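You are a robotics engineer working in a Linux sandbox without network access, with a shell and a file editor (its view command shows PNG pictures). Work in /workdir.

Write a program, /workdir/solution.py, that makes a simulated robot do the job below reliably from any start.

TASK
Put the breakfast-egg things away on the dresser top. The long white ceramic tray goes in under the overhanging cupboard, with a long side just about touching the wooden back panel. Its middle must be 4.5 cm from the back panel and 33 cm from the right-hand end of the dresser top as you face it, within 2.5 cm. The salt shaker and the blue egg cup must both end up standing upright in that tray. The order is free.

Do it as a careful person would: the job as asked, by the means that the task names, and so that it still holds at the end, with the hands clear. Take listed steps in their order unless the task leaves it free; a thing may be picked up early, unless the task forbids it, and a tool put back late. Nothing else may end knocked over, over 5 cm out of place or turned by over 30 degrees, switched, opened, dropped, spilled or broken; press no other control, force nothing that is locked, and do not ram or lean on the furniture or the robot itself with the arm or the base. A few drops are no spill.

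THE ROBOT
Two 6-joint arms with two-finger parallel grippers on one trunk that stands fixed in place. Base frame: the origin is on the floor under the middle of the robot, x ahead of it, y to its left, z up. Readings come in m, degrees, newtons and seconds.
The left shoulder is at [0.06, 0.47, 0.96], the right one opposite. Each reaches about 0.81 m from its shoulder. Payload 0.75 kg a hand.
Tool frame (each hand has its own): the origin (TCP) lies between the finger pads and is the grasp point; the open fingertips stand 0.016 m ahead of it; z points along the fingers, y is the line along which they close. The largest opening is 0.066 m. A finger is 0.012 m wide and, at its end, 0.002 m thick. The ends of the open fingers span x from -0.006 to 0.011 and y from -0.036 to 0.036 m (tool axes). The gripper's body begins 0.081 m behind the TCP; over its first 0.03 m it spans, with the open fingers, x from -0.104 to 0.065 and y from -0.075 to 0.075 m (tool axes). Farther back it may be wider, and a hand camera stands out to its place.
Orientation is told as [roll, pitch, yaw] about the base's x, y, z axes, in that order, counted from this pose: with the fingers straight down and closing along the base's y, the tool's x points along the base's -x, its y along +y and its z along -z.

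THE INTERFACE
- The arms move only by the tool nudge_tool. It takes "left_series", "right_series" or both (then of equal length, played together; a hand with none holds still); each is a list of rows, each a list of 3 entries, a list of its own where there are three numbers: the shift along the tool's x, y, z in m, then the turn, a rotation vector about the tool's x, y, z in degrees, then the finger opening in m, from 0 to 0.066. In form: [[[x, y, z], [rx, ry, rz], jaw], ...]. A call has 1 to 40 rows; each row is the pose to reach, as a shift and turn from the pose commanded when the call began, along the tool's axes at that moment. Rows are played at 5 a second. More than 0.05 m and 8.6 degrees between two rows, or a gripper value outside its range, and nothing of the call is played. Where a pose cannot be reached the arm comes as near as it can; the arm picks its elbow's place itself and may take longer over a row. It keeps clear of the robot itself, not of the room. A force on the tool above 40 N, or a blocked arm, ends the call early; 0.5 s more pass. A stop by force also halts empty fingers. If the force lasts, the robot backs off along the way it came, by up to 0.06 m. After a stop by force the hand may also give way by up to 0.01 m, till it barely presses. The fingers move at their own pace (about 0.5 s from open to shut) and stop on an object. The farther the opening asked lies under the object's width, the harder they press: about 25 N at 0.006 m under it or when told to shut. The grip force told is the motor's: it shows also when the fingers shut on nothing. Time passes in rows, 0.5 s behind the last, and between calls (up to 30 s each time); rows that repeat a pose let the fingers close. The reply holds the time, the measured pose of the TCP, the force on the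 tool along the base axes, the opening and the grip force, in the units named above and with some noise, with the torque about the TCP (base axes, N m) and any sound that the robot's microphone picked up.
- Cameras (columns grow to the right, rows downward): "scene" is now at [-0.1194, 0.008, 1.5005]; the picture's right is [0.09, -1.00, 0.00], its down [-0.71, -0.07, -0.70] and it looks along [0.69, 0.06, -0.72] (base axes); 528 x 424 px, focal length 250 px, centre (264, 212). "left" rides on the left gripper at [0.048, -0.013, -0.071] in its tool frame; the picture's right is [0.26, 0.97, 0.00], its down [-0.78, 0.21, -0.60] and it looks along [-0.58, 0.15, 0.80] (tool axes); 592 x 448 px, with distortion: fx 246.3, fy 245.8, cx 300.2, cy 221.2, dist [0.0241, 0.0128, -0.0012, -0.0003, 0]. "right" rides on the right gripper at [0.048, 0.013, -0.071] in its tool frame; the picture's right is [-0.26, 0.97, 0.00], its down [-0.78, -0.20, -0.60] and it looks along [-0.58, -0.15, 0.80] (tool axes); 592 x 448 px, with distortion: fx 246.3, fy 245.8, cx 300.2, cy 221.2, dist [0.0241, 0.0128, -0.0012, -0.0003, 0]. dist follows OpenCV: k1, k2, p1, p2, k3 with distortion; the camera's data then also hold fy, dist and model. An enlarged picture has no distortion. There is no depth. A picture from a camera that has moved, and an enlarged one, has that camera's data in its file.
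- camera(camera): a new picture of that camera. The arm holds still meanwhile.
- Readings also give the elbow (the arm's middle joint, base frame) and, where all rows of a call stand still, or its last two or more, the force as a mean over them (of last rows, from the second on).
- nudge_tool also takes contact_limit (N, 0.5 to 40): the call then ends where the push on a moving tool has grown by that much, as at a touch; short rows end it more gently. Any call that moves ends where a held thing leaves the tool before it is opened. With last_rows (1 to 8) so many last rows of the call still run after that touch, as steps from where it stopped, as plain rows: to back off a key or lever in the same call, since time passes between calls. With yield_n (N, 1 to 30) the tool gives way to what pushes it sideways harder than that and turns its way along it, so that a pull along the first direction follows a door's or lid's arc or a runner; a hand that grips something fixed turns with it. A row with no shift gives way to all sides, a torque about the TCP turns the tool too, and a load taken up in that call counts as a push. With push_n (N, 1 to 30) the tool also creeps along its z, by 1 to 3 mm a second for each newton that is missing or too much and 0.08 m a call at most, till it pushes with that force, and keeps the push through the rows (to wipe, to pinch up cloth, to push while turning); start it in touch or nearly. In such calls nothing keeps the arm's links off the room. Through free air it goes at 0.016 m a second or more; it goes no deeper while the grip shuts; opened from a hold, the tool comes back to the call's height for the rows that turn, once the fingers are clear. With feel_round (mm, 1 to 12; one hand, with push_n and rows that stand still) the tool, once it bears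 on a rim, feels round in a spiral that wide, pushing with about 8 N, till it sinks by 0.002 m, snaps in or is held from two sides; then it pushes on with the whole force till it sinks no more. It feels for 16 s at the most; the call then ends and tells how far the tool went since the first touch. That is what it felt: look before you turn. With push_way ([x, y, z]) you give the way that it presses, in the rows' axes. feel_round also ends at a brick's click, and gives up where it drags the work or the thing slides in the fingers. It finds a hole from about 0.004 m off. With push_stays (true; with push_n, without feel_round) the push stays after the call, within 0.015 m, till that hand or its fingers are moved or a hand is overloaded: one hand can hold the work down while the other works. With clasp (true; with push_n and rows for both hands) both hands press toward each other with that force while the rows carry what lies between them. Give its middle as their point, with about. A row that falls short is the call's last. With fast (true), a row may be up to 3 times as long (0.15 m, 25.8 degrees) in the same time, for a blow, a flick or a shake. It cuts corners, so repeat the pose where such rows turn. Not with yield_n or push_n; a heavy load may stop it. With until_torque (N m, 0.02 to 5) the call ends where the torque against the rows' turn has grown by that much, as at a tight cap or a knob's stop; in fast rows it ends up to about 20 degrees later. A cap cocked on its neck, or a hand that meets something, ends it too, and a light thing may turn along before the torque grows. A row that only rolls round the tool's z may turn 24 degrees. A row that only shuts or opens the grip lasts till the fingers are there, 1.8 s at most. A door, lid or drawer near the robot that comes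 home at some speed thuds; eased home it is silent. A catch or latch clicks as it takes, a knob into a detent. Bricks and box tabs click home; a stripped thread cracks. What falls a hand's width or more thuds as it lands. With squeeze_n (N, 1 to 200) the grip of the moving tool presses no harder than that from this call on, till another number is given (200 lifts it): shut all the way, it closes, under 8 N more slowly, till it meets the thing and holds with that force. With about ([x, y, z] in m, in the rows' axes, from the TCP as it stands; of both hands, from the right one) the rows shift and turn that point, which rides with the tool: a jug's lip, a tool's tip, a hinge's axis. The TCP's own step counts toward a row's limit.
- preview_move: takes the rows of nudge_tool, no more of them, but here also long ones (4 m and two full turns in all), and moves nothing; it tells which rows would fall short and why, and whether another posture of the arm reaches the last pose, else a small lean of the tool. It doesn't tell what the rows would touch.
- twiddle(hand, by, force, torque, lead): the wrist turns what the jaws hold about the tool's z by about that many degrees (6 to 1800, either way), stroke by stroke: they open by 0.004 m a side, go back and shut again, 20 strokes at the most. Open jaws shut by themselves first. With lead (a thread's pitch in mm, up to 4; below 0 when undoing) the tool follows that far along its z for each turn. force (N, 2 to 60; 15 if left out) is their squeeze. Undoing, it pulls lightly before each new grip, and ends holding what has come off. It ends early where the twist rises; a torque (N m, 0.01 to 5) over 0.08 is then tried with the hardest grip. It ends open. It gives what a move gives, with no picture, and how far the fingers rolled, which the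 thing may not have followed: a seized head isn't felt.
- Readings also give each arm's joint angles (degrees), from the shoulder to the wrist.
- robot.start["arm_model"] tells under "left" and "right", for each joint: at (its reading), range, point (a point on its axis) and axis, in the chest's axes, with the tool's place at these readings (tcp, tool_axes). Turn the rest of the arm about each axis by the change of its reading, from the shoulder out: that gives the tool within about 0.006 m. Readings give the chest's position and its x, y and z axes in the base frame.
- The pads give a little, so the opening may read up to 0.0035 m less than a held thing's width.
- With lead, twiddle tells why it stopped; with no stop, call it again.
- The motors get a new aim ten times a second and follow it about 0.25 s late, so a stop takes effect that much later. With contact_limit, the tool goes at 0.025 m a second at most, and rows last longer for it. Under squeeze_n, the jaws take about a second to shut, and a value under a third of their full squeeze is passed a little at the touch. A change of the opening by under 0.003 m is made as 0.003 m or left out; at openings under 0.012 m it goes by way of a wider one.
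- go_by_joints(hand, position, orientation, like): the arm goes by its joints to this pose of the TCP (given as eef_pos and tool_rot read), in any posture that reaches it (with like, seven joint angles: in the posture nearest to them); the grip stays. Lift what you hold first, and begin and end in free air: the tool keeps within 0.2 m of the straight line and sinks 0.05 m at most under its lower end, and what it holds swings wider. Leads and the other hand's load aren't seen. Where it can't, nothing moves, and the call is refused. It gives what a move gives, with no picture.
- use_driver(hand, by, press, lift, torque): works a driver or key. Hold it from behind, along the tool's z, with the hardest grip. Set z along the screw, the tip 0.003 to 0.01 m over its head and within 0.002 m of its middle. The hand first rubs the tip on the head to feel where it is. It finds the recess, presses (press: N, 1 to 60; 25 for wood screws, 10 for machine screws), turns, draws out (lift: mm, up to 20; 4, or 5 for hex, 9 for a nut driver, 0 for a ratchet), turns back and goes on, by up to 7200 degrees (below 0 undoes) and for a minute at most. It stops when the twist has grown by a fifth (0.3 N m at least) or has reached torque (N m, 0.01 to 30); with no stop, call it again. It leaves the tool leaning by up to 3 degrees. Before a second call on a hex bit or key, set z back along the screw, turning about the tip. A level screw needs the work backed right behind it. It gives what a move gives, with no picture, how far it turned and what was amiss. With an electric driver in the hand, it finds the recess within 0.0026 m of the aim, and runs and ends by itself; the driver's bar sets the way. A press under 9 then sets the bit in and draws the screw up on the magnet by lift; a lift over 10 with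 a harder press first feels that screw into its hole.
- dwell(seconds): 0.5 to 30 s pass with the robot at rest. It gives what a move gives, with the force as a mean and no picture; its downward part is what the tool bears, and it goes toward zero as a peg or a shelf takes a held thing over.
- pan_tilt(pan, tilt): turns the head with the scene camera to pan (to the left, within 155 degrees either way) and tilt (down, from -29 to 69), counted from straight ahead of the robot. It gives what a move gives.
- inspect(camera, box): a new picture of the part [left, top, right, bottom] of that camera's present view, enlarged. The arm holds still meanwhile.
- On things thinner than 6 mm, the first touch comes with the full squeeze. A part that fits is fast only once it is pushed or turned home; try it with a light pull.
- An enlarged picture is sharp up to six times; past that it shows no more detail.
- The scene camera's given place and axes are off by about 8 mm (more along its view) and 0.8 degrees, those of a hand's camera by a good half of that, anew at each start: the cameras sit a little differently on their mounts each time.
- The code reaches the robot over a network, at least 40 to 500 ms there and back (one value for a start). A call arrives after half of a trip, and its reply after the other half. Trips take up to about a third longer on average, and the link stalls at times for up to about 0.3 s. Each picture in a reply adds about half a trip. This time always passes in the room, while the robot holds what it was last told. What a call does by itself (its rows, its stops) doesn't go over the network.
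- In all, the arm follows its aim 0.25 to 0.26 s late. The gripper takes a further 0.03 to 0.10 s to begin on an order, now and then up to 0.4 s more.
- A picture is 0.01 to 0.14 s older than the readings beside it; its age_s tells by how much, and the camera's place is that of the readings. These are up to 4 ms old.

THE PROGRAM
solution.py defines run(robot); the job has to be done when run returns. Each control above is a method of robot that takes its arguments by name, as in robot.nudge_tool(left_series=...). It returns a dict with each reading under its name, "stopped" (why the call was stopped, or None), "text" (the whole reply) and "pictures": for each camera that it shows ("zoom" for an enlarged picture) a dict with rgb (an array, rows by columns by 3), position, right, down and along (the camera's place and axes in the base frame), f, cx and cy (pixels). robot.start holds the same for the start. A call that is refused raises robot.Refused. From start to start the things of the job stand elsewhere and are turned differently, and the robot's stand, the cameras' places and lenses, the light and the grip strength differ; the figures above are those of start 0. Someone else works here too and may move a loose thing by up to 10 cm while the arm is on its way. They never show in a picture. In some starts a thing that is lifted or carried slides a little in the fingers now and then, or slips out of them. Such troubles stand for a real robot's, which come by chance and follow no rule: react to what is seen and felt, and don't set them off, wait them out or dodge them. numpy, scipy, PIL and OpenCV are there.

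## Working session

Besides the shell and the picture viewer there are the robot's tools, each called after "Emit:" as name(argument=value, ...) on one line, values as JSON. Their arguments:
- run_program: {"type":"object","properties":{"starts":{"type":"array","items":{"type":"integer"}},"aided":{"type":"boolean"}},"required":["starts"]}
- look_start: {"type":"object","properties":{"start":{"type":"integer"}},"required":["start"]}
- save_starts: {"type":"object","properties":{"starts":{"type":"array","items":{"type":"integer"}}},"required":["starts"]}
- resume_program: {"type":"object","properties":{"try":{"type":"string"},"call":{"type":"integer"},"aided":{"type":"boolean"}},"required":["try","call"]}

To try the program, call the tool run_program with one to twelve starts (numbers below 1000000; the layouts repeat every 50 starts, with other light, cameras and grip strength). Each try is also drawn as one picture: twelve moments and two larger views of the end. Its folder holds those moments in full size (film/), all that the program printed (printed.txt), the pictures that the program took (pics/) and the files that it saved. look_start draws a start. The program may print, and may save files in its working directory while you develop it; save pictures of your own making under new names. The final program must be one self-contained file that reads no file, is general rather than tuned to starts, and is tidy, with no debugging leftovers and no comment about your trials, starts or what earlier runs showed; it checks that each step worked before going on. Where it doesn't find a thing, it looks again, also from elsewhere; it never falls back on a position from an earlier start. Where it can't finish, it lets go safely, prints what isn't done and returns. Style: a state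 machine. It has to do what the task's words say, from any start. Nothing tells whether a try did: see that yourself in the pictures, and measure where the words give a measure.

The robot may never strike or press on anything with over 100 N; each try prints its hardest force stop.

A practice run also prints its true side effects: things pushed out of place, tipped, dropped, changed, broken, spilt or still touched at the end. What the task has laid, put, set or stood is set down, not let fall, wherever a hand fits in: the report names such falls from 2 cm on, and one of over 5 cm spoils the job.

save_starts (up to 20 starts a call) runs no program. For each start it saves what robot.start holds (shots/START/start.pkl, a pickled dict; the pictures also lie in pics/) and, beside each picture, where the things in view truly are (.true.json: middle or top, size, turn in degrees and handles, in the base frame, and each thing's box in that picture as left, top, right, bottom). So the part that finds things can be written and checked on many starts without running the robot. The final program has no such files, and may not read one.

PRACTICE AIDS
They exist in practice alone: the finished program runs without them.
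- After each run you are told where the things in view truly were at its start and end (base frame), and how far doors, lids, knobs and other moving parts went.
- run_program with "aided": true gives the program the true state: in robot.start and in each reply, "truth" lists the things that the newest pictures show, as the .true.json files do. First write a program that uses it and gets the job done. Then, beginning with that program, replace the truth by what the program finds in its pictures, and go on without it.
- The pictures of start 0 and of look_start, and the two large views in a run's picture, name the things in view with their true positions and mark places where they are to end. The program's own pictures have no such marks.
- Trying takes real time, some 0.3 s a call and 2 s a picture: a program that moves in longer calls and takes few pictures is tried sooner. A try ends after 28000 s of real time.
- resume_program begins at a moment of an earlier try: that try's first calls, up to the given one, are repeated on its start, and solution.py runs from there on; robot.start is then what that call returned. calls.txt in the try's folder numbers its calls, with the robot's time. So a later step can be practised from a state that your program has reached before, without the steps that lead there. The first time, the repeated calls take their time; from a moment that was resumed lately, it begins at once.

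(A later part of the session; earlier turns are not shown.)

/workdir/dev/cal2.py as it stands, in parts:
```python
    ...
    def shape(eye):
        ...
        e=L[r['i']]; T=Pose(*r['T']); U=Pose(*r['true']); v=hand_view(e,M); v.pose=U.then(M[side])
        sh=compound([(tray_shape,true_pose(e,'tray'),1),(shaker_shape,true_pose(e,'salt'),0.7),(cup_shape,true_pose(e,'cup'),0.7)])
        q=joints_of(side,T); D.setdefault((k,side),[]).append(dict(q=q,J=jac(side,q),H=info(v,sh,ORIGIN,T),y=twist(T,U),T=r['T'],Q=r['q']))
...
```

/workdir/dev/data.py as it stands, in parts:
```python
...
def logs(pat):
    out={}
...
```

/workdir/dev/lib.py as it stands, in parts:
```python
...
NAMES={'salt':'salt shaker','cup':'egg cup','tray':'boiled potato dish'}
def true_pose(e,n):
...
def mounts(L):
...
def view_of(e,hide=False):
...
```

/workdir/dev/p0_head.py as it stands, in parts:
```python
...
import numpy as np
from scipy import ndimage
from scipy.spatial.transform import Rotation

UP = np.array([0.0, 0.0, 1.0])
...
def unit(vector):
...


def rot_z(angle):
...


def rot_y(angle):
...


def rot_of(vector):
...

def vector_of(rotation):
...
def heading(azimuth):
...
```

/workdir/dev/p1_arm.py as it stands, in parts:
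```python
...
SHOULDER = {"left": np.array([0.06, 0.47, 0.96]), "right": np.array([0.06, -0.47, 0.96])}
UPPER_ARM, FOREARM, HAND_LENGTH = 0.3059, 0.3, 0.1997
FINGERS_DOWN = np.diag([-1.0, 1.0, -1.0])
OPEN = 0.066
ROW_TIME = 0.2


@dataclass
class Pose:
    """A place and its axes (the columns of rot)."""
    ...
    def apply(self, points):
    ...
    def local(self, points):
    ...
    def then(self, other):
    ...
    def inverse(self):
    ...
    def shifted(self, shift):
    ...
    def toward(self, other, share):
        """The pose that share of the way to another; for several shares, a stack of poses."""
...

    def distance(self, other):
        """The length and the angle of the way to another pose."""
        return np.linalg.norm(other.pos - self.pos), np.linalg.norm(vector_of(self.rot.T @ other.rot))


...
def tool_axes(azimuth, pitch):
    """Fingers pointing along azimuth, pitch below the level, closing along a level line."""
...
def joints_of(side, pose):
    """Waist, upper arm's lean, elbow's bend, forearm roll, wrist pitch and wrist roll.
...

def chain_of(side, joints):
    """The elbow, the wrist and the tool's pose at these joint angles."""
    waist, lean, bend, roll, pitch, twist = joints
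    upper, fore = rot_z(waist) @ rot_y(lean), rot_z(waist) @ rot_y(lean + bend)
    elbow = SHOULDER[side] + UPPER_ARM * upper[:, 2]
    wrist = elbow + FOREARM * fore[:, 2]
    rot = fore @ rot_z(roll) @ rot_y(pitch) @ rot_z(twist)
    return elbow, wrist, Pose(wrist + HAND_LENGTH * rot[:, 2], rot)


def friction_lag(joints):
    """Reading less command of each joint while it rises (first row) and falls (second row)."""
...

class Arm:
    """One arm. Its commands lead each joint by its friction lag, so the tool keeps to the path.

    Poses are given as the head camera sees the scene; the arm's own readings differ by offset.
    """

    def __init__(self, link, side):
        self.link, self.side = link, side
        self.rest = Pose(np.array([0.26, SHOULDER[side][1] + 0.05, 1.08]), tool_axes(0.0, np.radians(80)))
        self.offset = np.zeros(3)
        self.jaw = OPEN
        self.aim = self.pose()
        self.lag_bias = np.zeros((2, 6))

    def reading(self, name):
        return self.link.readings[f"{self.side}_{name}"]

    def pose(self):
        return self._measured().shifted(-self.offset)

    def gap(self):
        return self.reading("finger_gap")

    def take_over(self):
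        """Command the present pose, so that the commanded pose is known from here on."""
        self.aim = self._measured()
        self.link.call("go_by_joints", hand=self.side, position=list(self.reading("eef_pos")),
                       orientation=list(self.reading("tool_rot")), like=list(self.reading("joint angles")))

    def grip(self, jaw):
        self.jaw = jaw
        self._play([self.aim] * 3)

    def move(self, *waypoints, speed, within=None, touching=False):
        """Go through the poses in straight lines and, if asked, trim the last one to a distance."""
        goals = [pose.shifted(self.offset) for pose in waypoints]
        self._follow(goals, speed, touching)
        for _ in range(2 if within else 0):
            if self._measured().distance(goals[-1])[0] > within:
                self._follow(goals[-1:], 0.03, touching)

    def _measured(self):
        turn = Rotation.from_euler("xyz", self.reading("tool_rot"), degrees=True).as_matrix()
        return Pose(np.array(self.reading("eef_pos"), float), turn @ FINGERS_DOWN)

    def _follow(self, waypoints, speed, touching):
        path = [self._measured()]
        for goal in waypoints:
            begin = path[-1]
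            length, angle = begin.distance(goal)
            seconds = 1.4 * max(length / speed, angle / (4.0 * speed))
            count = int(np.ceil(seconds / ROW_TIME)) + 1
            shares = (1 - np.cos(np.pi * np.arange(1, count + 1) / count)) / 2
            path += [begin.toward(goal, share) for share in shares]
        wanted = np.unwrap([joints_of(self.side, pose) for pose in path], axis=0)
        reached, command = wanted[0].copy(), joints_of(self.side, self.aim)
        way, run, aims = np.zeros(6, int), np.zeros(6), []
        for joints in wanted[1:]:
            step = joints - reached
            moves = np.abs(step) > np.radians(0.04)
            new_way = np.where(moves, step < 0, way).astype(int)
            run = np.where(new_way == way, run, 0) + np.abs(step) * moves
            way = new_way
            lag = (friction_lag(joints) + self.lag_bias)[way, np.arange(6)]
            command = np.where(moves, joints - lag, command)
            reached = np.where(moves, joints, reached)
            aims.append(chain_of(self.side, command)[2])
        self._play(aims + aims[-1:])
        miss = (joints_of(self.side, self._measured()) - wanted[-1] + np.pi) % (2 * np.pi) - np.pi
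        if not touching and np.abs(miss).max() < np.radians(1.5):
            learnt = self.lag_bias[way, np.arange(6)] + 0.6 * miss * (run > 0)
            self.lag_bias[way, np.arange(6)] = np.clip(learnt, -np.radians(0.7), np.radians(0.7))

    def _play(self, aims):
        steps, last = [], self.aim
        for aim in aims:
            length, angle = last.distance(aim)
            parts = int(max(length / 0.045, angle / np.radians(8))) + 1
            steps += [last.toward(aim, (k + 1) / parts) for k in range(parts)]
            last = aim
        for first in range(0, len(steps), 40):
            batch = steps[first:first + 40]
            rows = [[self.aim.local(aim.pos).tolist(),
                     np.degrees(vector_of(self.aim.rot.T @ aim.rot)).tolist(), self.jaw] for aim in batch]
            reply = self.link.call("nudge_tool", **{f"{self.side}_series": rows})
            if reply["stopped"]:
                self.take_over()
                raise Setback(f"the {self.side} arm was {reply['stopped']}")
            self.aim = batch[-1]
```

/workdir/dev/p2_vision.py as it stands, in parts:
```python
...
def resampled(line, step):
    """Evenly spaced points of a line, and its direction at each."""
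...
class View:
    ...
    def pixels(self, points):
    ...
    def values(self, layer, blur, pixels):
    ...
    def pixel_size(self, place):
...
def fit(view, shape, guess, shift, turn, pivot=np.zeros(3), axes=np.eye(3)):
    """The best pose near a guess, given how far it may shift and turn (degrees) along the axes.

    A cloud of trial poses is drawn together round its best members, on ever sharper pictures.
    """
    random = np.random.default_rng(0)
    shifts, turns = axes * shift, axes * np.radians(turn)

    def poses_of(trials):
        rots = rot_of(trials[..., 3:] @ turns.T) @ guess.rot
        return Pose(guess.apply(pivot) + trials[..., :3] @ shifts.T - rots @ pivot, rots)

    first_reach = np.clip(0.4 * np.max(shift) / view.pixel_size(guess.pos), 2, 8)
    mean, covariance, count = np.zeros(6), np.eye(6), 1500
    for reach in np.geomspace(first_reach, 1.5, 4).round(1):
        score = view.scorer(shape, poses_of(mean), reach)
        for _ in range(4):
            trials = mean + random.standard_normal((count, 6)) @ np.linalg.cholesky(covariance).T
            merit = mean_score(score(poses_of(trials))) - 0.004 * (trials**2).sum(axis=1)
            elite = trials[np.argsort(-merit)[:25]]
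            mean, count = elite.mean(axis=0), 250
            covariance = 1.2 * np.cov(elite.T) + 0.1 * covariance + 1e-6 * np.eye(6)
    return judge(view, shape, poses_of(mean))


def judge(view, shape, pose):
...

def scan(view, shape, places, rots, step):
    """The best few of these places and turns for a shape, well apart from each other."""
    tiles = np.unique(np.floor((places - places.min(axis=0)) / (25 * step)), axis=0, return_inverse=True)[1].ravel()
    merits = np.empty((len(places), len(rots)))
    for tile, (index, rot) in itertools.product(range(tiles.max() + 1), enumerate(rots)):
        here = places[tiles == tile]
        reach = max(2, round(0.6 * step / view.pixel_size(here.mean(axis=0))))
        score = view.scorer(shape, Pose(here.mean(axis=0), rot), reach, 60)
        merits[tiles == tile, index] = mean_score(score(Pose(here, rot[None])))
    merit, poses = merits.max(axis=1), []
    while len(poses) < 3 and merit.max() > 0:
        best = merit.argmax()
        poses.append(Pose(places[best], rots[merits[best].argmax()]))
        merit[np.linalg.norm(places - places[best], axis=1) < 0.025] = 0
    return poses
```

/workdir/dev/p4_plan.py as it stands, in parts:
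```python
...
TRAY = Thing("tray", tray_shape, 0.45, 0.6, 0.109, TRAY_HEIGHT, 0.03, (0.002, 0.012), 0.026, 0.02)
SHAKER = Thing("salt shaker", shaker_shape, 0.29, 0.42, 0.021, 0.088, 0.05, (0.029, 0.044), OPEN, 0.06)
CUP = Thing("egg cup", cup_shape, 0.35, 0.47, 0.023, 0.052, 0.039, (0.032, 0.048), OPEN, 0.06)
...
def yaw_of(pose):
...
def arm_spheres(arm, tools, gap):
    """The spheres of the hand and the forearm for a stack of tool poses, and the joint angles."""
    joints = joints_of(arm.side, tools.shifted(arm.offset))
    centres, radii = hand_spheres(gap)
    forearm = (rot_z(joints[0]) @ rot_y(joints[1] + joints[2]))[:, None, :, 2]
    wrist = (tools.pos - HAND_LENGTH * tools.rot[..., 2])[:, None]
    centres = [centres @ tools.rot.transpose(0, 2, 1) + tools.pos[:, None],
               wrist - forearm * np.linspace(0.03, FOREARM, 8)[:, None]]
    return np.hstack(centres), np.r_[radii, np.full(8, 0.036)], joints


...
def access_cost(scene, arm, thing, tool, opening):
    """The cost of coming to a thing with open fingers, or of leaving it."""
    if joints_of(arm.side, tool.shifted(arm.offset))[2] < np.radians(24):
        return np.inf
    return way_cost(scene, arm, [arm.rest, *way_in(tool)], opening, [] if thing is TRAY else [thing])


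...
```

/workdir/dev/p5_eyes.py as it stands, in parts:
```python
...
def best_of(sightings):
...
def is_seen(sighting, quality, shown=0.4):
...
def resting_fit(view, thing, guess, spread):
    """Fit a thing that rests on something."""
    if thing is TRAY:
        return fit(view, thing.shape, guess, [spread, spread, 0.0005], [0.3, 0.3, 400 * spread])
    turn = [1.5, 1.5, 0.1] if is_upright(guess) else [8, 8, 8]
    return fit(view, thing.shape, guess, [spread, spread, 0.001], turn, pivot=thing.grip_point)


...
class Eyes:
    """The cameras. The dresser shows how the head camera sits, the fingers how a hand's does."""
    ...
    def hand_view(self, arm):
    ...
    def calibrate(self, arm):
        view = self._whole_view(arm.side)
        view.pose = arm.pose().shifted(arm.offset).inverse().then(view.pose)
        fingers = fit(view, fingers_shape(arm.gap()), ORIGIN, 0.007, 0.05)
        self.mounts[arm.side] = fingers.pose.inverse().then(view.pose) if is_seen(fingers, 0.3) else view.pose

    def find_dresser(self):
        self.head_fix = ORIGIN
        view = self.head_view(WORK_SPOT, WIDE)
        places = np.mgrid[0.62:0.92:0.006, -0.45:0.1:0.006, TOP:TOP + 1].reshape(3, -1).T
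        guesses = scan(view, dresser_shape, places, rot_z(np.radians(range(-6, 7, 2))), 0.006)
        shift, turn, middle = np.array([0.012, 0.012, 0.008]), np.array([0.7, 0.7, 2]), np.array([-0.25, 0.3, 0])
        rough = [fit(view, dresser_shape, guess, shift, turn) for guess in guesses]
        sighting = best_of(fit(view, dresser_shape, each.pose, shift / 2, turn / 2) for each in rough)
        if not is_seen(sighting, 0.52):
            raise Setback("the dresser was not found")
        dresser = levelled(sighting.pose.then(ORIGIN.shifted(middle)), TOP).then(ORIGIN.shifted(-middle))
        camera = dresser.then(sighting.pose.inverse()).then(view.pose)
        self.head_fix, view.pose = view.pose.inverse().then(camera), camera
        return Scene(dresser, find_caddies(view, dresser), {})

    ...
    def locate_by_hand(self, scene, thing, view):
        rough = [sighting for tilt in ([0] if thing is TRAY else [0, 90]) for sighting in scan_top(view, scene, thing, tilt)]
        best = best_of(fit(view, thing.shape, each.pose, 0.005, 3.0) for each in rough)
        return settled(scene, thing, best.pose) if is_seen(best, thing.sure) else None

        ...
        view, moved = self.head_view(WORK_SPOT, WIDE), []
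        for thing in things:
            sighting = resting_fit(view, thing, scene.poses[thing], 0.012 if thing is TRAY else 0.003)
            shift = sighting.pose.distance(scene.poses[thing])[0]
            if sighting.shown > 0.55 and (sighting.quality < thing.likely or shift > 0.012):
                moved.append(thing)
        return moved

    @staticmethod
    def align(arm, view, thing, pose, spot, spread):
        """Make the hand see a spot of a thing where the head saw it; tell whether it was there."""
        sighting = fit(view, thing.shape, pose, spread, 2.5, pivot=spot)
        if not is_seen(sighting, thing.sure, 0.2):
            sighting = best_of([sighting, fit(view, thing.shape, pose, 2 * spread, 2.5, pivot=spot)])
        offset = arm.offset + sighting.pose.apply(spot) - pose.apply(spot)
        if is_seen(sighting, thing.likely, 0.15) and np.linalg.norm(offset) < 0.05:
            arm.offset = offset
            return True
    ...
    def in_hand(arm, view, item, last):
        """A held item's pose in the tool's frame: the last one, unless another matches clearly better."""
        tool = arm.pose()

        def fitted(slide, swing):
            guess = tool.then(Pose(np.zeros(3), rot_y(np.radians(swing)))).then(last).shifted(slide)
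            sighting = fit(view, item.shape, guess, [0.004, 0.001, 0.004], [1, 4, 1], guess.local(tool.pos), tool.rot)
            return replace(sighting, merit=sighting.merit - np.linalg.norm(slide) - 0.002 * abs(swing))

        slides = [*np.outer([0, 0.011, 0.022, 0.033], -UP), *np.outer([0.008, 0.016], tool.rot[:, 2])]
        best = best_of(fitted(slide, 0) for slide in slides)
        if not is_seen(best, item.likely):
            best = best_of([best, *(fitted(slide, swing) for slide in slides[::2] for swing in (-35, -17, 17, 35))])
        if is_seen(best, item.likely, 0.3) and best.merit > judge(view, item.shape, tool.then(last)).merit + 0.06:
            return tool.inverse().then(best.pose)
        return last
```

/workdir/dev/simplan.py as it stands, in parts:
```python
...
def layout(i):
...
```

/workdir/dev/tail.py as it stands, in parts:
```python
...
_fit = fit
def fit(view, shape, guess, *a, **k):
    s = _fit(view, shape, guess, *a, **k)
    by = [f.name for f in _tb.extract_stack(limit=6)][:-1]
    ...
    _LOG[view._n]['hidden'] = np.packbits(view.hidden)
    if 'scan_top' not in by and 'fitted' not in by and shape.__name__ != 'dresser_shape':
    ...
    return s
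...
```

```bash
cd /workdir; mkdir -p old3; cp dev/p?_*.py dev/tail.py old3/; python - <<'E'
import re
p='/workdir/dev/p1_arm.py'; s=open(p).read()
s=s.replace('''ROW_TIME = 0.2
''','''ROW_TIME = 0.2
# How far off the six joints' zeros, the shoulder's place and the fingers' place in the hand may be
ARM_ERRORS = np.r_[np.radians([1.7, 0.5, 0.5, 3.0, 2.0, 2.5]), 0.01, 0.01, 0.003, 0.003, 0.003, 0.003]
''')
s=s.replace('''    def distance(self, other):
        """The length and the angle of the way to another pose."""
        return np.linalg.norm(other.pos - self.pos), np.linalg.norm(vector_of(self.rot.T @ other.rot))
''','''    def step_to(self, other):
        """The shift and the rotation vector that lead to another pose, as six numbers."""
        return np.concatenate([other.pos - self.pos, vector_of(other.rot @ self.rot.T)])

    def distance(self, other):
        """The length and the angle of the way to another pose."""
        return np.linalg.norm(self.step_to(other).reshape(2, 3), axis=1)
''')
s=s.replace('''def chain_of(side, joints):
    """The elbow, the wrist and the tool's pose at these joint angles."""
    waist, lean, bend, roll, pitch, twist = joints
    upper, fore = rot_z(waist) @ rot_y(lean), rot_z(waist) @ rot_y(lean + bend)
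    elbow = SHOULDER[side] + UPPER_ARM * upper[:, 2]
    wrist = elbow + FOREARM * fore[:, 2]
    rot = fore @ rot_z(roll) @ rot_y(pitch) @ rot_z(twist)
    return elbow, wrist, Pose(wrist + HAND_LENGTH * rot[:, 2], rot)
''','''def tool_of(side, joints):
    waist, lean, bend, roll, pitch, twist = joints
    upper, fore = rot_z(waist) @ rot_y(lean), rot_z(waist) @ rot_y(lean + bend)
    rot = fore @ rot_z(roll) @ rot_y(pitch) @ rot_z(twist)
    return Pose(SHOULDER[side] + UPPER_ARM * upper[:, 2] + FOREARM * fore[:, 2] + HAND_LENGTH * rot[:, 2], rot)
''')
a=s.index('class Arm:'); b=s.index('    def _play(self')
s=s[:a]+'''class Arm:
    """One arm. Its commands lead each joint by its friction lag, so the tool keeps to the path.

    Poses are given as the head camera sees the scene. The arm's own readings differ from that by
    its errors (see ARM_ERRORS), which a Kalman filter learns from what the hand's camera sees.
    """

    def __init__(self, link, side):
        self.link, self.side = link, side
        self.rest = Pose(np.array([0.26, SHOULDER[side][1] + 0.05, 1.08]), tool_axes(0.0, np.radians(80)))
        self.jaw = OPEN
        self.aim = self.errors = self.doubt = None
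        self.lag_bias = np.zeros((2, 6))
        self.forget_errors()

    def reading(self, name):
        return self.link.readings[f"{self.side}_{name}"]

    def gap(self):
        return self.reading("finger_gap")

    def pose(self):
        return self._tool_at(self._joints(), self.errors)

    def joints_for(self, tool):
        """What the joints read with the tool at a pose, or at each of a stack."""
        bare = tool.shifted(-self.errors[6:9] - tool.rot @ self.errors[9:])
        return (joints_of(self.side, bare).T - self.errors[:6]).T

    def forget_errors(self):
        self.errors, self.doubt = np.zeros(12), np.diag(ARM_ERRORS**2)

    def doubt_at(self, tool):
        """The covariance of the step from a pose of the tool to where it would truly be."""
        effects = self._effects(tool)
        return effects @ self.doubt @ effects.T

    def learn(self, step, information):
        """Take in that the tool seems to be this step away from where it was thought to be."""
        effects = self._effects(self.pose())
        self.doubt = np.linalg.inv(np.linalg.inv(self.doubt) + effects.T @ information @ effects)
        self.errors = self.errors + self.doubt @ effects.T @ information @ step
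        self.doubt[6:9, 6:9] += 0.001**2 * np.eye(3)  # the head places each thing a little differently

    def take_over(self):
        """Command the present pose, so that the commanded pose is known from here on."""
        self.aim = tool_of(self.side, self._joints())
        self.link.call("go_by_joints", hand=self.side, position=list(self.reading("eef_pos")),
                       orientation=list(self.reading("tool_rot")), like=list(self.reading("joint angles")))

    def grip(self, jaw):
        self.jaw = jaw
        self._play([self.aim] * 3)

    def move(self, *waypoints, speed, within=None, touching=False):
        """Go through the poses in straight lines and, if asked, trim the last one to a distance."""
        self._follow(waypoints, speed, touching)
        for _ in range(2 if within else 0):
            if self.pose().distance(waypoints[-1])[0] > within:
                self._follow(waypoints[-1:], 0.03, touching)

    def _joints(self):
        turn = Rotation.from_euler("xyz", self.reading("tool_rot"), degrees=True).as_matrix()
        return joints_of(self.side, Pose(np.array(self.reading("eef_pos"), float), turn @ FINGERS_DOWN))

    def _tool_at(self, joints, errors):
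        tool = tool_of(self.side, joints + errors[:6])
        return tool.shifted(errors[6:9] + tool.rot @ errors[9:])

    def _effects(self, tool):
        """The tool's step for a unit of each error."""
        joints, small = self.joints_for(tool), 1e-5
        tools = [self._tool_at(joints, self.errors + change) for change in small * np.eye(13, 12, -1)]
        return np.transpose([tools[0].step_to(changed) for changed in tools[1:]]) / small

    def _follow(self, waypoints, speed, touching):
        path = [self.pose()]
        for goal in waypoints:
            begin = path[-1]
            length, angle = begin.distance(goal)
            seconds = 1.4 * max(length / speed, angle / (4.0 * speed))
            count = int(np.ceil(seconds / ROW_TIME)) + 1
            shares = (1 - np.cos(np.pi * np.arange(1, count + 1) / count)) / 2
            path += [begin.toward(goal, share) for share in shares]
        wanted = np.unwrap([self.joints_for(pose) for pose in path], axis=0)
        reached, command = wanted[0].copy(), joints_of(self.side, self.aim)
        way, run, aims = np.zeros(6, int), np.zeros(6), []
        for joints in wanted[1:]:
            step = joints - reached
            moves = np.abs(step) > np.radians(0.04)
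            new_way = np.where(moves, step < 0, way).astype(int)
            run = np.where(new_way == way, run, 0) + np.abs(step) * moves
            way = new_way
            lag = (friction_lag(joints) + self.lag_bias)[way, np.arange(6)]
            command = np.where(moves, joints - lag, command)
            reached = np.where(moves, joints, reached)
            aims.append(tool_of(self.side, command))
        self._play(aims + aims[-1:])
        miss = (self._joints() - wanted[-1] + np.pi) % (2 * np.pi) - np.pi
        if not touching and np.abs(miss).max() < np.radians(1.5):
            learnt = self.lag_bias[way, np.arange(6)] + 0.6 * miss * (run > 0)
            self.lag_bias[way, np.arange(6)] = np.clip(learnt, -np.radians(0.7), np.radians(0.7))

'''+s[b:]
open(p,'w').write(s)

p='/workdir/dev/p2_vision.py'; s=open(p).read()
a=s.index('def fit(view'); b=s.index('    mean, covariance, count')
s=s[:a]+'''def spread_of(shift, turn, axes=np.eye(3)):
    """Six steps that tell how far a thing may shift along the axes and turn (degrees) about them."""
    return block_diag(axes * shift, axes * np.radians(turn))


def fit(view, shape, guess, spread, pivot=np.zeros(3)):
    """The best pose near a guess, given how far it may shift and turn about a point of its frame.

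    A cloud of trial poses is drawn together round its best members, on ever sharper pictures.
    """
    random = np.random.default_rng(0)

    def poses_of(trials):
        steps = trials @ spread.T
        rots = rot_of(steps[..., 3:]) @ guess.rot
        return Pose(guess.apply(pivot) + steps[..., :3] - rots @ pivot, rots)

    play = np.linalg.norm(poses_of(np.eye(6)).pos - guess.pos, 2)
    first_reach = np.clip(0.4 * play / view.pixel_size(guess.pos), 2, 8)
'''+s[b:]
s=s.replace('''def scan(view,''','''def information(view, shape, pose, pivot):
    """How firmly the edges in view fix a thing's shift and its turn about a place (an inverse covariance)."""
    lines = [resampled(pose.apply(edge.line), 0.003) for edge in shape(pose.local(view.pose.pos))]
    points, along = np.hstack(lines)
    across = unit(np.cross(along, points - view.pose.pos))
    shown = ~np.isnan(view.values("pale", 1.0, view.pixels(points)[None])[0])
    rows = np.hstack([across, np.cross(points - pivot, across)])[shown]
    return rows.T @ rows / 0.004**2


def scan(view,''')
open(p,'w').write(s)
p='/workdir/dev/p0_head.py'; s=open(p).read()
s=s.replace('from scipy import ndimage\n','from scipy import ndimage\nfrom scipy.linalg import block_diag\n'); open(p,'w').write(s)

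p='/workdir/dev/p4_plan.py'; s=open(p).read()
s=s.replace('joints_of(arm.side, tools.shifted(arm.offset))','arm.joints_for(tools)').replace('joints_of(arm.side, tool.shifted(arm.offset))','arm.joints_for(tool)'); open(p,'w').write(s)

p='/workdir/dev/p5_eyes.py'; s=open(p).read()
s=s.replace('[spread, spread, 0.0005], [0.3, 0.3, 400 * spread])','spread_of([spread, spread, 0.0005], [0.3, 0.3, 400 * spread]))')
s=s.replace('[spread, spread, 0.001], turn, pivot=thing.grip_point)','spread_of([spread, spread, 0.001], turn), thing.grip_point)')
s=s.replace('''arm.pose().shifted(arm.offset).inverse().then(view.pose)''','''arm.pose().inverse().then(view.pose)''')
s=s.replace('ORIGIN, 0.007, 0.05)','ORIGIN, spread_of(0.007, 0.05))')
s=s.replace('''        shift, turn, middle = np.array([0.012, 0.012, 0.008]), np.array([0.7, 0.7, 2]), np.array([-0.25, 0.3, 0])
        rough = [fit(view, dresser_shape, guess, shift, turn) for guess in guesses]
        sighting = best_of(fit(view, dresser_shape, each.pose, shift / 2, turn / 2) for each in rough)''','''        spread, middle = spread_of([0.012, 0.012, 0.008], [0.7, 0.7, 2]), np.array([-0.25, 0.3, 0])
        rough = [fit(view, dresser_shape, guess, spread) for guess in guesses]
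        sighting = best_of(fit(view, dresser_shape, each.pose, spread / 2) for each in rough)''')
s=s.replace('each.pose, 0.005, 3.0)','each.pose, spread_of(0.005, 3.0))')
s=s.replace('[0.004, 0.001, 0.004], [1, 4, 1], guess.local(tool.pos), tool.rot)','spread, guess.local(tool.pos))').replace('''        tool = arm.pose()

        def fitted''','''        tool = arm.pose()
        spread = spread_of([0.004, 0.001, 0.004], [1, 4, 1], tool.rot)

        def fitted''')
a=s.index('    @staticmethod\n    def align'); b=s.index('    @staticmethod\n    def in_hand')
s=s[:a]+'''    def align(self, arm, view, thing, pose):
        """Let the arm learn from where its camera sees a thing; tell whether the thing was there."""
        tool = arm.pose()
        view.pose, pivot = tool.then(self.mounts[arm.side]), pose.local(tool.pos)
        spread = np.linalg.cholesky(arm.doubt_at(tool) + spread_of(0.002, 0.7) ** 2)
        first = fit(view, thing.shape, pose, 1.5 * spread, pivot)
        sighting = best_of([first, fit(view, thing.shape, first.pose, 0.7 * spread, pivot)])
        if not is_seen(sighting, thing.likely, 0.15):
            return False
        true_tool = pose.then(sighting.pose.inverse()).then(tool)
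        arm.learn(tool.step_to(true_tool), information(view, thing.shape, sighting.pose, tool.pos))
        return True

'''+s[b:]
open(p,'w').write(s)
E
cat > dev/kf.py <<'E'
exec(open('/workdir/dev/bench.py').read())
np.set_printoptions(suppress=True,linewidth=170,precision=1)
class RL:
    def __init__(s): s.readings={}; s.e=None
    def call(s,control,**a): return {'pictures':{a['camera']:s.e['pic']}}
    def at(s,e): s.e=e; s.readings=e['r']
LAST=[]
_f=fit
def fit(*a,**k):
    s=_f(*a,**k); LAST.append(s); return s
if __name__=='__main__':
  for k,L in logs('012*').items():
    link=RL(); arms={s:Arm(link,s) for s in SHOULDER}; eyes=Eyes(link,list(arms.values())); out={}
    for e in L:
        if e['cam']=='scene': continue
        link.at(e); arm=arms[e['cam']]
        if e['tag']=='finger': eyes.calibrate(arm); continue
        v=eyes.hand_view(arm); T=arm.pose(); sd=np.sqrt(np.trace(arm.doubt_at(T)[:3,:3])); qs=''
        for t,n in((TRAY,'tray'),(SHAKER,'salt'),(CUP,'cup')):
            v.pose=arm.pose().then(eyes.mounts[arm.side])
            if judge(v,t.shape,true_pose(e,n)).shown>0.6: ok=eyes.align(arm,v,t,true_pose(e,n)); qs+=n[0] if ok else n[0].upper()+'%.0f'%(100*max(s.quality for s in LAST[-2:]))
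        d,a=T.distance(arm.pose()); out.setdefault(e['cam'],[]).append('%.0f/%.1f(%.0f)%s'%(1000*d,np.degrees(a),1000*sd,qs))
    for s in out: print(k[4:],s[0],' '.join(out[s]),'\n      ',np.degrees(arms[s].errors[:6]),1000*arms[s].errors[6:])
E
OMP_NUM_THREADS=1 python dev/kf.py
```

```text
start7 l 7/4.5(24)t 10/1.6(12)tS26c 3/0.3(4)tc 3/0.1(4)t 4/0.0(3)tsc 4/0.2(3)t 2/0.2(3)tS27c 1/0.0(3)tsc 2/0.0(3)tc 2/0.1(2)t 2/0.0(2)tc 
       [ 0.9 -0.3 -0.  -3.4  0.9 -3.9] [ 6.4  5.9 -1.4 -2.3 -2.6 -4.4]
start7 r 8/3.0(25)t 3/1.2(8)tsc 2/0.3(4)tsc 2/0.2(4)tc 0/0.1(3)t 2/0.1(3)tsc 2/0.0(3)tsc 1/0.0(3)t 1/0.0(2)sc 1/0.0(2)t 2/0.0(3)tsc 3/0.1(3)tsc 
       [-0.   0.6 -0.1 -0.6  2.1 -1.2] [ 3.9  1.4  3.7 -2.7 -0.7 -0.7]
start8 l 30/6.5(26)t 13/2.1(11)tc 4/0.7(4)tsc 12/0.3(4)tc 6/0.2(3)tc 4/0.2(3)tc 2/0.1(3)tc 4/0.1(3)t 3/0.1(2)tc 0/0.0(3) 
       [-2.   0.8 -0.3  4.9 -3.   1.2] [-10.5   1.7   4.9  -1.8   1.6   1.6]
start8 r 6/2.7(27)tc 14/2.7(7)tc 3/0.1(3)t 4/0.7(3)tc 3/0.5(3)tc 2/0.2(3)tsc 2/0.1(3)t 1/0.1(3)t 2/0.1(3)tc 2/0.0(3)c 1/0.0(2)t 1/0.0(2)t 
       [ 0.9 -0.2  0.1 -1.9  1.   4. ] [ 8.6  0.8  2.3  1.5 -0.7  1.2]
start15 l 5/1.5(22)tc 6/1.4(10)t 2/0.3(4)t 1/0.2(3)tc 3/0.3(4)tc 0/0.1(4)t 1/0.0(3)tc 1/0.0(3)tc 1/0.1(3)tS26c 1/0.1(3)tsc 2/0.1(3)tS28 
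       [-1.   0.2  0.2  1.6 -2.1 -1.8] [-1.3  3.5  0.7  1.  -1.3 -0.5]
start15 r 4/2.1(26)tc 8/1.5(6)tsc 1/0.1(3)t 4/0.3(3)tsc 5/0.3(3)t 2/0.1(3)tc 1/0.1(3)tc 1/0.1(3)t 1/0.0(3)tc 2/0.0(3)tc 1/0.0(3)t 2/0.0(3)t 
       [-0.1  0.8  0.1 -0.3 -1.1  1.8] [-4.4  1.7  3.1 -1.9 -1.8 -1. ]
start19 l 12/3.8(22)tc 9/1.0(11)t 4/0.4(4)tsc 7/0.2(4)tsc 9/0.3(4)tS23c 4/0.1(3)tsC29 3/0.1(3)tsC28 5/0.1(3)t 5/0.0(3)tsc 4/0.1(3)tsc 5/0.1(3)tsc 4/0.1(3)tsc 
       [ 0.4 -0.9  0.1 -4.2  0.3  0.6] [ 4.9  8.  -4.6 -3.  -2.5 -1.6]
start19 r 15/2.4(24)tsc 6/2.4(9)ts 14/0.8(5)tsc 3/0.2(3)ts 2/0.2(3)t 3/0.2(3)tsc 3/0.1(3)t 3/0.1(3)tsc 1/0.0(3)t 5/0.2(3)tsc 3/0.1(3)tsc 
       [ 0.2  0.9 -0.3 -0.3 -2.7  0.3] [-7.1 -3.8  4.8 -4.9 -1.4  4.7]
```

```bash
cd /workdir; cat > dev/kf2.py <<'E'
exec(open('/workdir/dev/kf.py').read().split("if __name__")[0])
TH={'cup_shape':CUP,'shaker_shape':SHAKER,'tray_shape':TRAY}
def replay(k,L):
    link=RL(); arms={s:Arm(link,s) for s in SHOULDER}; eyes=Eyes(link,list(arms.values())); out=[]; last=None
    for i,e in enumerate(L):
        if e['cam']=='scene': continue
        link.at(e); arm=arms[e['cam']]
        if e['tag']=='start': eyes.calibrate(arm); continue
        fs=[f for f in e['fits'] if 'align' in f['by']]
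        if not fs: continue
        f=fs[0]; t=TH[f['shape']]; v=eyes.hand_view(arm); T=arm.pose(); sd=np.sqrt(np.trace(arm.doubt_at(T)[:3,:3]))
        v.hidden=view_of(e,True).hidden; v.blurred.clear()
        if last!=(arm.side,t,e['tag']): out.append('|%s:%s%s'%(arm.side[0],t.name[:3],'*' if e['tag']=='carry' else '')); last=(arm.side,t,e['tag'])
        ok=eyes.align(arm,v,t,Pose(*f['guess'])); d,a=T.distance(arm.pose())
        out.append('%.0f/%.0f(%.0f)q%.0f%s'%(1000*d,np.degrees(a),1000*sd,100*max(s.quality for s in LAST[-2:]),'' if ok else 'X'))
        if len(out)>34: break
    print(k[4:],' '.join(out))
if __name__=='__main__':
    for k,L in logs(sys.argv[1]).items(): replay(k,L)
E
OMP_NUM_THREADS=1 python dev/kf2.py '011*'
```

```text
start4 |r:egg 23/8(25)q70 0/0(4)q72 1/0(3)q70 4/1(3)q63 2/0(2)q54 0/0(2)q54 3/1(3)q65 0/0(2)q66 0/0(2)q59 1/0(2)q47 |r:tra* 2/0(4)q79 |r:sal 1/0(2)q46 1/0(2)q41 1/0(2)q45 1/0(2)q43 1/0(2)q43 1/0(2)q46 1/0(2)q40 0/0(2)q43 1/0(2)q42 0/0(2)q42 |r:tra* 2/0(2)q75 2/0(3)q72
start6 |l:sal 7/1(25)q41 2/1(5)q45 1/0(4)q46 1/0(4)q45 0/0(2)q44 |l:tra* 1/0(3)q84 1/0(3)q83 |l:egg 2/0(3)q71 1/0(3)q69 0/0(2)q64 |l:tra* 2/0(4)q75 1/0(4)q81 |l:tra 1/0(3)q83 1/0(3)q82 0/0(3)q77 0/0(3)q77
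start7 |l:sal 18/5(26)q43 1/1(6)q44 2/1(4)q44 3/1(4)q45 1/0(2)q47 |l:tra* 1/1(4)q87 0/0(3)q84 |r:egg 4/4(24)q62 5/1(6)q53 0/0(3)q55 1/0(2)q48 0/0(2)q52 |r:tra* 1/0(4)q75 2/1(4)q81 |l:tra 2/0(5)q78 1/0(3)q81 1/0(3)q81 1/0(3)q81 0/0(3)q79 0/0(3)q77
start8 |l:egg 25/9(26)q70 1/0(4)q69 0/0(4)q68 3/1(3)q71 1/0(2)q70 1/0(2)q47 1/0(2)q50 |l:sal 1/0(4)q49 1/0(3)q46 0/0(2)q51 0/0(2)q51 |l:tra* 0/0(4)q83 1/0(3)q83 |l:tra 2/0(4)q76 1/0(3)q79 1/0(2)q74 1/0(2)q76 0/0(3)q80 1/0(2)q72 1/0(2)q77 1/0(2)q79 1/0(2)q72 1/0(2)q76 1/0(2)q80 1/0(2)q74 1/0(2)q76 1/0(2)q80 0/0(2)q76 0/0(2)q80 1/0(2)q83 0/0(3)q83
start9 |l:sal 4/1(24)q45 2/0(5)q44 2/0(4)q40 |l:tra* 1/2(3)q83 2/1(3)q82 |r:egg 6/2(24)q60 1/1(4)q59 1/0(3)q51 |r:tra* 0/1(2)q77 1/0(3)q77 1/0(3)q81 |l:tra 2/0(5)q80 1/0(3)q81 1/0(3)q79 1/0(3)q76 0/0(3)q77 0/0(3)q71 0/0(3)q74
start15 |l:tra 14/3(26)q83 2/0(4)q83 0/0(4)q84 0/0(3)q84 3/1(3)q82 1/0(3)q73 |l:sal 5/1(6)q44 1/0(3)q43 1/0(3)q42 0/0(3)q43 0/0(2)q44 1/0(2)q43 |l:tra* 1/0(3)q84 1/0(3)q82 |r:egg 20/2(27)q67 2/1(5)q66 1/0(4)q54 1/0(3)q46 |r:tra* 2/1(3)q78 3/0(3)q61
start18 |l:egg 6/4(25)q68 2/1(5)q66 2/0(3)q53 |l:tra* 6/1(5)q80 2/0(4)q82 |l:sal 6/1(5)q44 1/0(3)q45 0/0(3)q45 1/0(3)q42 0/0(2)q42 |l:tra* 4/1(4)q83
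start19 |l:sal 20/4(26)q43 2/0(5)q42 2/1(4)q44 1/0(3)q46 0/0(2)q45 1/0(3)q45 0/0(3)q42 0/0(2)q41 0/0(2)q43 |l:tra* 3/1(3)q83 0/0(3)q82 |r:egg 22/3(26)q50 2/1(6)q47 0/0(5)q49 2/0(5)q44 0/0(2)q31X 1/0(3)q48 1/0(3)q39 0/0(2)q42 0/0(2)q30X 1/0(3)q47 0/0(3)q43 0/0(2)q44 0/0(2)q30X 1/0(3)q48 1/0(2)q42 0/0(2)q32X 0/0(3)q49 0/0(2)q41 0/0(2)q44 0/0(2)q29X 0/0(3)q51
```

```bash
cd /workdir; cat > dev/kf3.py <<'E'
exec(open('/workdir/dev/kf2.py').read().split("def replay")[0])
R={}; rng=np.random.default_rng(0)
for k,L in logs(sys.argv[1]).items():
    link=RL(); arms={s:Arm(link,s) for s in SHOULDER}; eyes=Eyes(link,list(arms.values()))
    for i,e in enumerate(L):
        if e['cam']=='scene': continue
        link.at(e); arm=arms[e['cam']]
        if e['tag']=='start': eyes.calibrate(arm); continue
        fs=[f for f in e['fits'] if 'align' in f['by']]
        if not fs: continue
        f=fs[0]; t=TH[f['shape']]; v=eyes.hand_view(arm); v.hidden=view_of(e,True).hidden; v.blurred.clear(); P=Pose(*f['guess'])
        wide=np.sqrt(np.trace(arm.doubt_at(arm.pose())[:3,:3]))>0.012; keep=(arm.errors,arm.doubt.copy()); bad=[]
        for d in (0.015,0.03,0.06):
            eyes.align(arm,v,t,P.shifted(d*heading(rng.uniform(0,6.28)))); s=best_of(LAST[-2:]); arm.errors,arm.doubt=keep[0],keep[1].copy()
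            found=np.linalg.norm(s.pose.apply(t.grip_point)-LAST[-2].pose.apply(t.grip_point))
            bad.append(s.quality if s.shown>.15 else 0)
        ok=eyes.align(arm,v,t,P); R.setdefault((t.name,bool(wide)),[]).append([best_of(LAST[-2:]).quality,*bad])
for key,r in sorted(R.items()):
    a=np.array(r); print(key,len(a),'true min/med %.2f %.2f'%(a[:,0].min(),np.median(a[:,0])),*['| %s: '%d+' '.join('%.2f'%x for x in np.percentile(a[:,j+1],[50,90,100])) for j,d in enumerate((15,30,60))])
E
export OMP_NUM_THREADS=1; python dev/kf3.py '011_start1*' & python dev/kf3.py '011_start[4-9]*' > /tmp/b; wait; cat /tmp/b
```

```text
('egg cup', False) 48 true min/med 0.28 0.44 | 15: 0.44 0.50 0.66 | 30: 0.14 0.43 0.65 | 60: 0.10 0.16 0.27
('egg cup', True) 3 true min/med 0.50 0.67 | 15: 0.67 0.68 0.68 | 30: 0.67 0.68 0.68 | 60: 0.67 0.68 0.68
('salt shaker', False) 19 true min/med 0.41 0.43 | 15: 0.43 0.45 0.46 | 30: 0.14 0.19 0.41 | 60: 0.11 0.19 0.20
('salt shaker', True) 1 true min/med 0.43 0.43 | 15: 0.43 0.43 0.43 | 30: 0.43 0.43 0.43 | 60: 0.42 0.42 0.42
('tray', False) 14 true min/med 0.61 0.82 | 15: 0.81 0.83 0.83 | 30: 0.73 0.79 0.83 | 60: 0.26 0.61 0.64
('tray', True) 1 true min/med 0.83 0.83 | 15: 0.82 0.82 0.82 | 30: 0.83 0.83 0.83 | 60: 0.62 0.62 0.62
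('egg cup', False) 24 true min/med 0.47 0.61 | 15: 0.59 0.71 0.72 | 30: 0.15 0.56 0.70 | 60: 0.12 0.26 0.37
('egg cup', True) 4 true min/med 0.60 0.66 | 15: 0.66 0.70 0.70 | 30: 0.66 0.70 0.70 | 60: 0.65 0.70 0.70
('salt shaker', False) 24 true min/med 0.40 0.44 | 15: 0.44 0.48 0.51 | 30: 0.13 0.22 0.44 | 60: 0.10 0.16 0.21
('salt shaker', True) 3 true min/med 0.41 0.43 | 15: 0.43 0.44 0.45 | 30: 0.43 0.45 0.46 | 60: 0.43 0.43 0.44
('tray', False) 55 true min/med 0.71 0.79 | 15: 0.76 0.82 0.85 | 30: 0.41 0.63 0.83 | 60: 0.27 0.56 0.72
```

```bash
cd /workdir; python - <<'E'
p='/workdir/dev/p5_eyes.py'; s=open(p).read()
a=s.index('    def align'); b=s.index('    @staticmethod\n    def in_hand')
s=s[:a]+'''    def align(self, arm, view, thing, pose):
        """Let the arm learn from where its camera sees a thing; tell whether the thing was there."""
        tool = arm.pose()
        doubt, pivot = arm.doubt_at(tool) + spread_of(0.002, 0.7) ** 2, pose.local(tool.pos)
        first = fit(view, thing.shape, pose, 1.5 * np.linalg.cholesky(doubt), pivot)
        sighting = best_of([first, fit(view, thing.shape, first.pose, 0.7 * np.linalg.cholesky(doubt), pivot)])
        step = tool.step_to(pose.then(sighting.pose.inverse()).then(tool))
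        firmness = information(view, thing.shape, sighting.pose, tool.pos)
        surprise = step @ firmness @ np.linalg.solve(np.eye(6) + doubt @ firmness, step)
        self.surprise = surprise #DEV
        if not is_seen(sighting, 0.75 * thing.likely, 0.15) or surprise > 2000:
            return False
        arm.learn(step, firmness)
        return True

'''+s[b:]
open(p,'w').write(s)
E
sed -i 's/bad.append(s.quality if s.shown>.15 else 0)/bad.append(eyes.surprise if s.quality>0.75*t.likely else 999)/; s/append(\[best_of(LAST\[-2:\]).quality,\*bad\])/append([eyes.surprise,*bad])/; s/true min\/med %.2f %.2f.%(a\[:,0\].min()/true max\/med %.1f %.1f'"'"'%(a[:,0].max()/; s/\[50,90,100\]/[0,10,50]/' dev/kf3.py
export OMP_NUM_THREADS=1; python dev/kf3.py '011_start1*' & python dev/kf3.py '011_start[4-9]*' > /tmp/b; wait; cat /tmp/b
```

```text
('egg cup', False) 48 true max/med 1.4 0.3 | 15: 12.52 17.62 26.88 | 30: 19.77 40.03 999.00 | 60: 0.05 999.00 999.00
('egg cup', True) 3 true max/med 1.9 1.4 | 15: 1.14 1.22 1.54 | 30: 2.50 3.10 5.51 | 60: 5.77 7.22 13.05
('salt shaker', False) 19 true max/med 3.4 0.3 | 15: 8.47 15.02 31.51 | 30: 25.14 804.85 999.00 | 60: 999.00 999.00 999.00
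('salt shaker', True) 1 true max/med 5.6 5.6 | 15: 2.61 2.61 2.61 | 30: 3.63 3.63 3.63 | 60: 8.33 8.33 8.33
('tray', False) 14 true max/med 4.8 0.8 | 15: 3.61 5.32 12.17 | 30: 9.51 13.95 27.62 | 60: 8.89 14.06 999.00
('tray', True) 1 true max/med 1.0 1.0 | 15: 1.60 1.60 1.60 | 30: 5.33 5.33 5.33 | 60: 22.15 22.15 22.15
('egg cup', False) 24 true max/med 3.3 0.5 | 15: 12.14 19.23 31.03 | 30: 13.00 24.47 999.00 | 60: 2.97 8.26 999.00
('egg cup', True) 4 true max/med 7.8 4.3 | 15: 0.96 1.34 3.67 | 30: 3.37 3.86 7.34 | 60: 10.55 13.49 22.40
('salt shaker', False) 24 true max/med 2.0 0.3 | 15: 18.53 19.52 29.87 | 30: 9.17 362.59 999.00 | 60: 999.00 999.00 999.00
('salt shaker', True) 3 true max/med 6.0 0.2 | 15: 0.62 0.76 1.32 | 30: 1.56 1.97 3.61 | 60: 8.98 10.27 15.44
('tray', False) 55 true max/med 10.7 0.3 | 15: 1.81 4.89 19.14 | 30: 0.82 3.62 18.61 | 60: 3.53 13.83 999.00
```

```bash
cd /workdir; python - <<'E'
p='/workdir/dev/p5_eyes.py'; s=open(p).read()
s=s.replace('surprise > 2000','surprise > 18'); open(p,'w').write(s)
E
cat > dev/t.py <<'E'
exec(open('/workdir/dev/simplan.py').read().split("def describe")[0])
S=[]
for i in range(20):
    sc=layout(i); f=lambda p:'(%.0f,%.0f)'%tuple(1000*sc.dresser.local(p.pos)[:2])
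    print(i,'o_y %.3f'%sc.dresser.pos[1],'tray',f(sc.poses[TRAY]),'%.0f'%np.degrees(yaw_of(sc.poses[TRAY])),'salt',f(sc.poses[SHAKER]),'cup',f(sc.poses[CUP]),'cad',(1000*sc.caddies).round())
    S.append((sc.dresser.pos,sc.caddies,[(sc.poses[t].pos,sc.poses[t].rot) for t in (TRAY,SHAKER,CUP)]))
pickle.dump(S,open('/workdir/dev/layouts.pkl','wb'))
for k,L in logs('0[01]*').items():
    if k[:3] not in('007','008','009','010','011'): continue
    last={}
    for e in L:
        for n in NAMES.values():
            if n in e['truth']:
                c=np.array(e['truth'][n]['centre'])
                if n in last and e['tag'] not in('carry','slide','survey','reroute','drag') and np.linalg.norm((c-last[n])[:2])>0.02 and 'held' not in e['tag']: print(k,e['tag'],n,last[n],'->',c,'%.0f'%(1000*np.linalg.norm(c-last[n])))
                last[n]=c
E
python dev/t.py
```

```text
0 o_y -0.223 tray (-405,375) 0 salt (-341,171) cup (-233,156) cad [-173.  576.]
1 o_y -0.123 tray (-387,311) 0 salt (-398,159) cup (-218,68) cad [-224.  608.]
2 o_y -0.223 tray (-252,280) 0 salt (-408,140) cup (-193,111) cad [-173.  526.]
3 o_y -0.223 tray (-367,256) 0 salt (-363,71) cup (-196,111) cad [-223.  575.]
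4 o_y -0.223 tray (-403,248) 0 salt (-255,188) cup (-295,107) cad [-211.  608.]
5 o_y -0.223 tray (-128,286) 0 salt (-369,110) cup (-245,233) cad [-223.  575.]
6 o_y -0.223 tray (-312,416) 0 salt (-362,262) cup (-312,148) cad [-240.  608.]
7 o_y -0.223 tray (-366,417) 0 salt (-373,140) cup (-242,134) cad [-173.  584.]
8 o_y -0.173 tray (-179,365) 0 salt (-368,65) cup (-215,140) cad [-173.  647.]
9 o_y -0.223 tray (-276,280) 0 salt (-400,220) cup (-293,135) cad [-173.  544.]
10 o_y -0.223 tray (-321,404) 0 salt (-366,68) cup (-226,80) cad [-173.  548.]
11 o_y -0.223 tray (-370,412) 0 salt (-328,211) cup (-340,92) cad [-228.  608.]
12 o_y -0.223 tray (-357,262) 0 salt (-414,65) cup (-214,153) cad [-241.  608.]
13 o_y -0.223 tray (-371,388) 0 salt (-360,75) cup (-240,161) cad [-223.  575.]
14 o_y -0.123 tray (-389,255) 0 salt (-400,75) cup (-234,199) cad [-223.  575.]
15 o_y -0.173 tray (-155,342) 0 salt (-304,102) cup (-190,72) cad [-223.  575.]
16 o_y -0.223 tray (-261,350) 0 salt (-346,194) cup (-232,77) cad [-223.  575.]
17 o_y -0.223 tray (-405,285) 0 salt (-375,69) cup (-224,129) cad [-223.  575.]
18 o_y -0.223 tray (-315,412) 0 salt (-310,183) cup (-388,71) cad [-239.  608.]
19 o_y -0.223 tray (-186,304) 0 salt (-255,157) cup (-200,73) cad [-223.  575.]Traceback (most recent call last):
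  File "/workdir/dev/t.py", line 8, in <module>
    for k,L in logs('0[01]*').items():
               ~~~~^^^^^^^^^^
  File "/workdir/dev/data.py", line 8, in logs
    if e['pic']['rgb'].ndim<3: e['pic']=Lazy(e['pic'])
       ~^^^^^^^
KeyError: 'pic'
```

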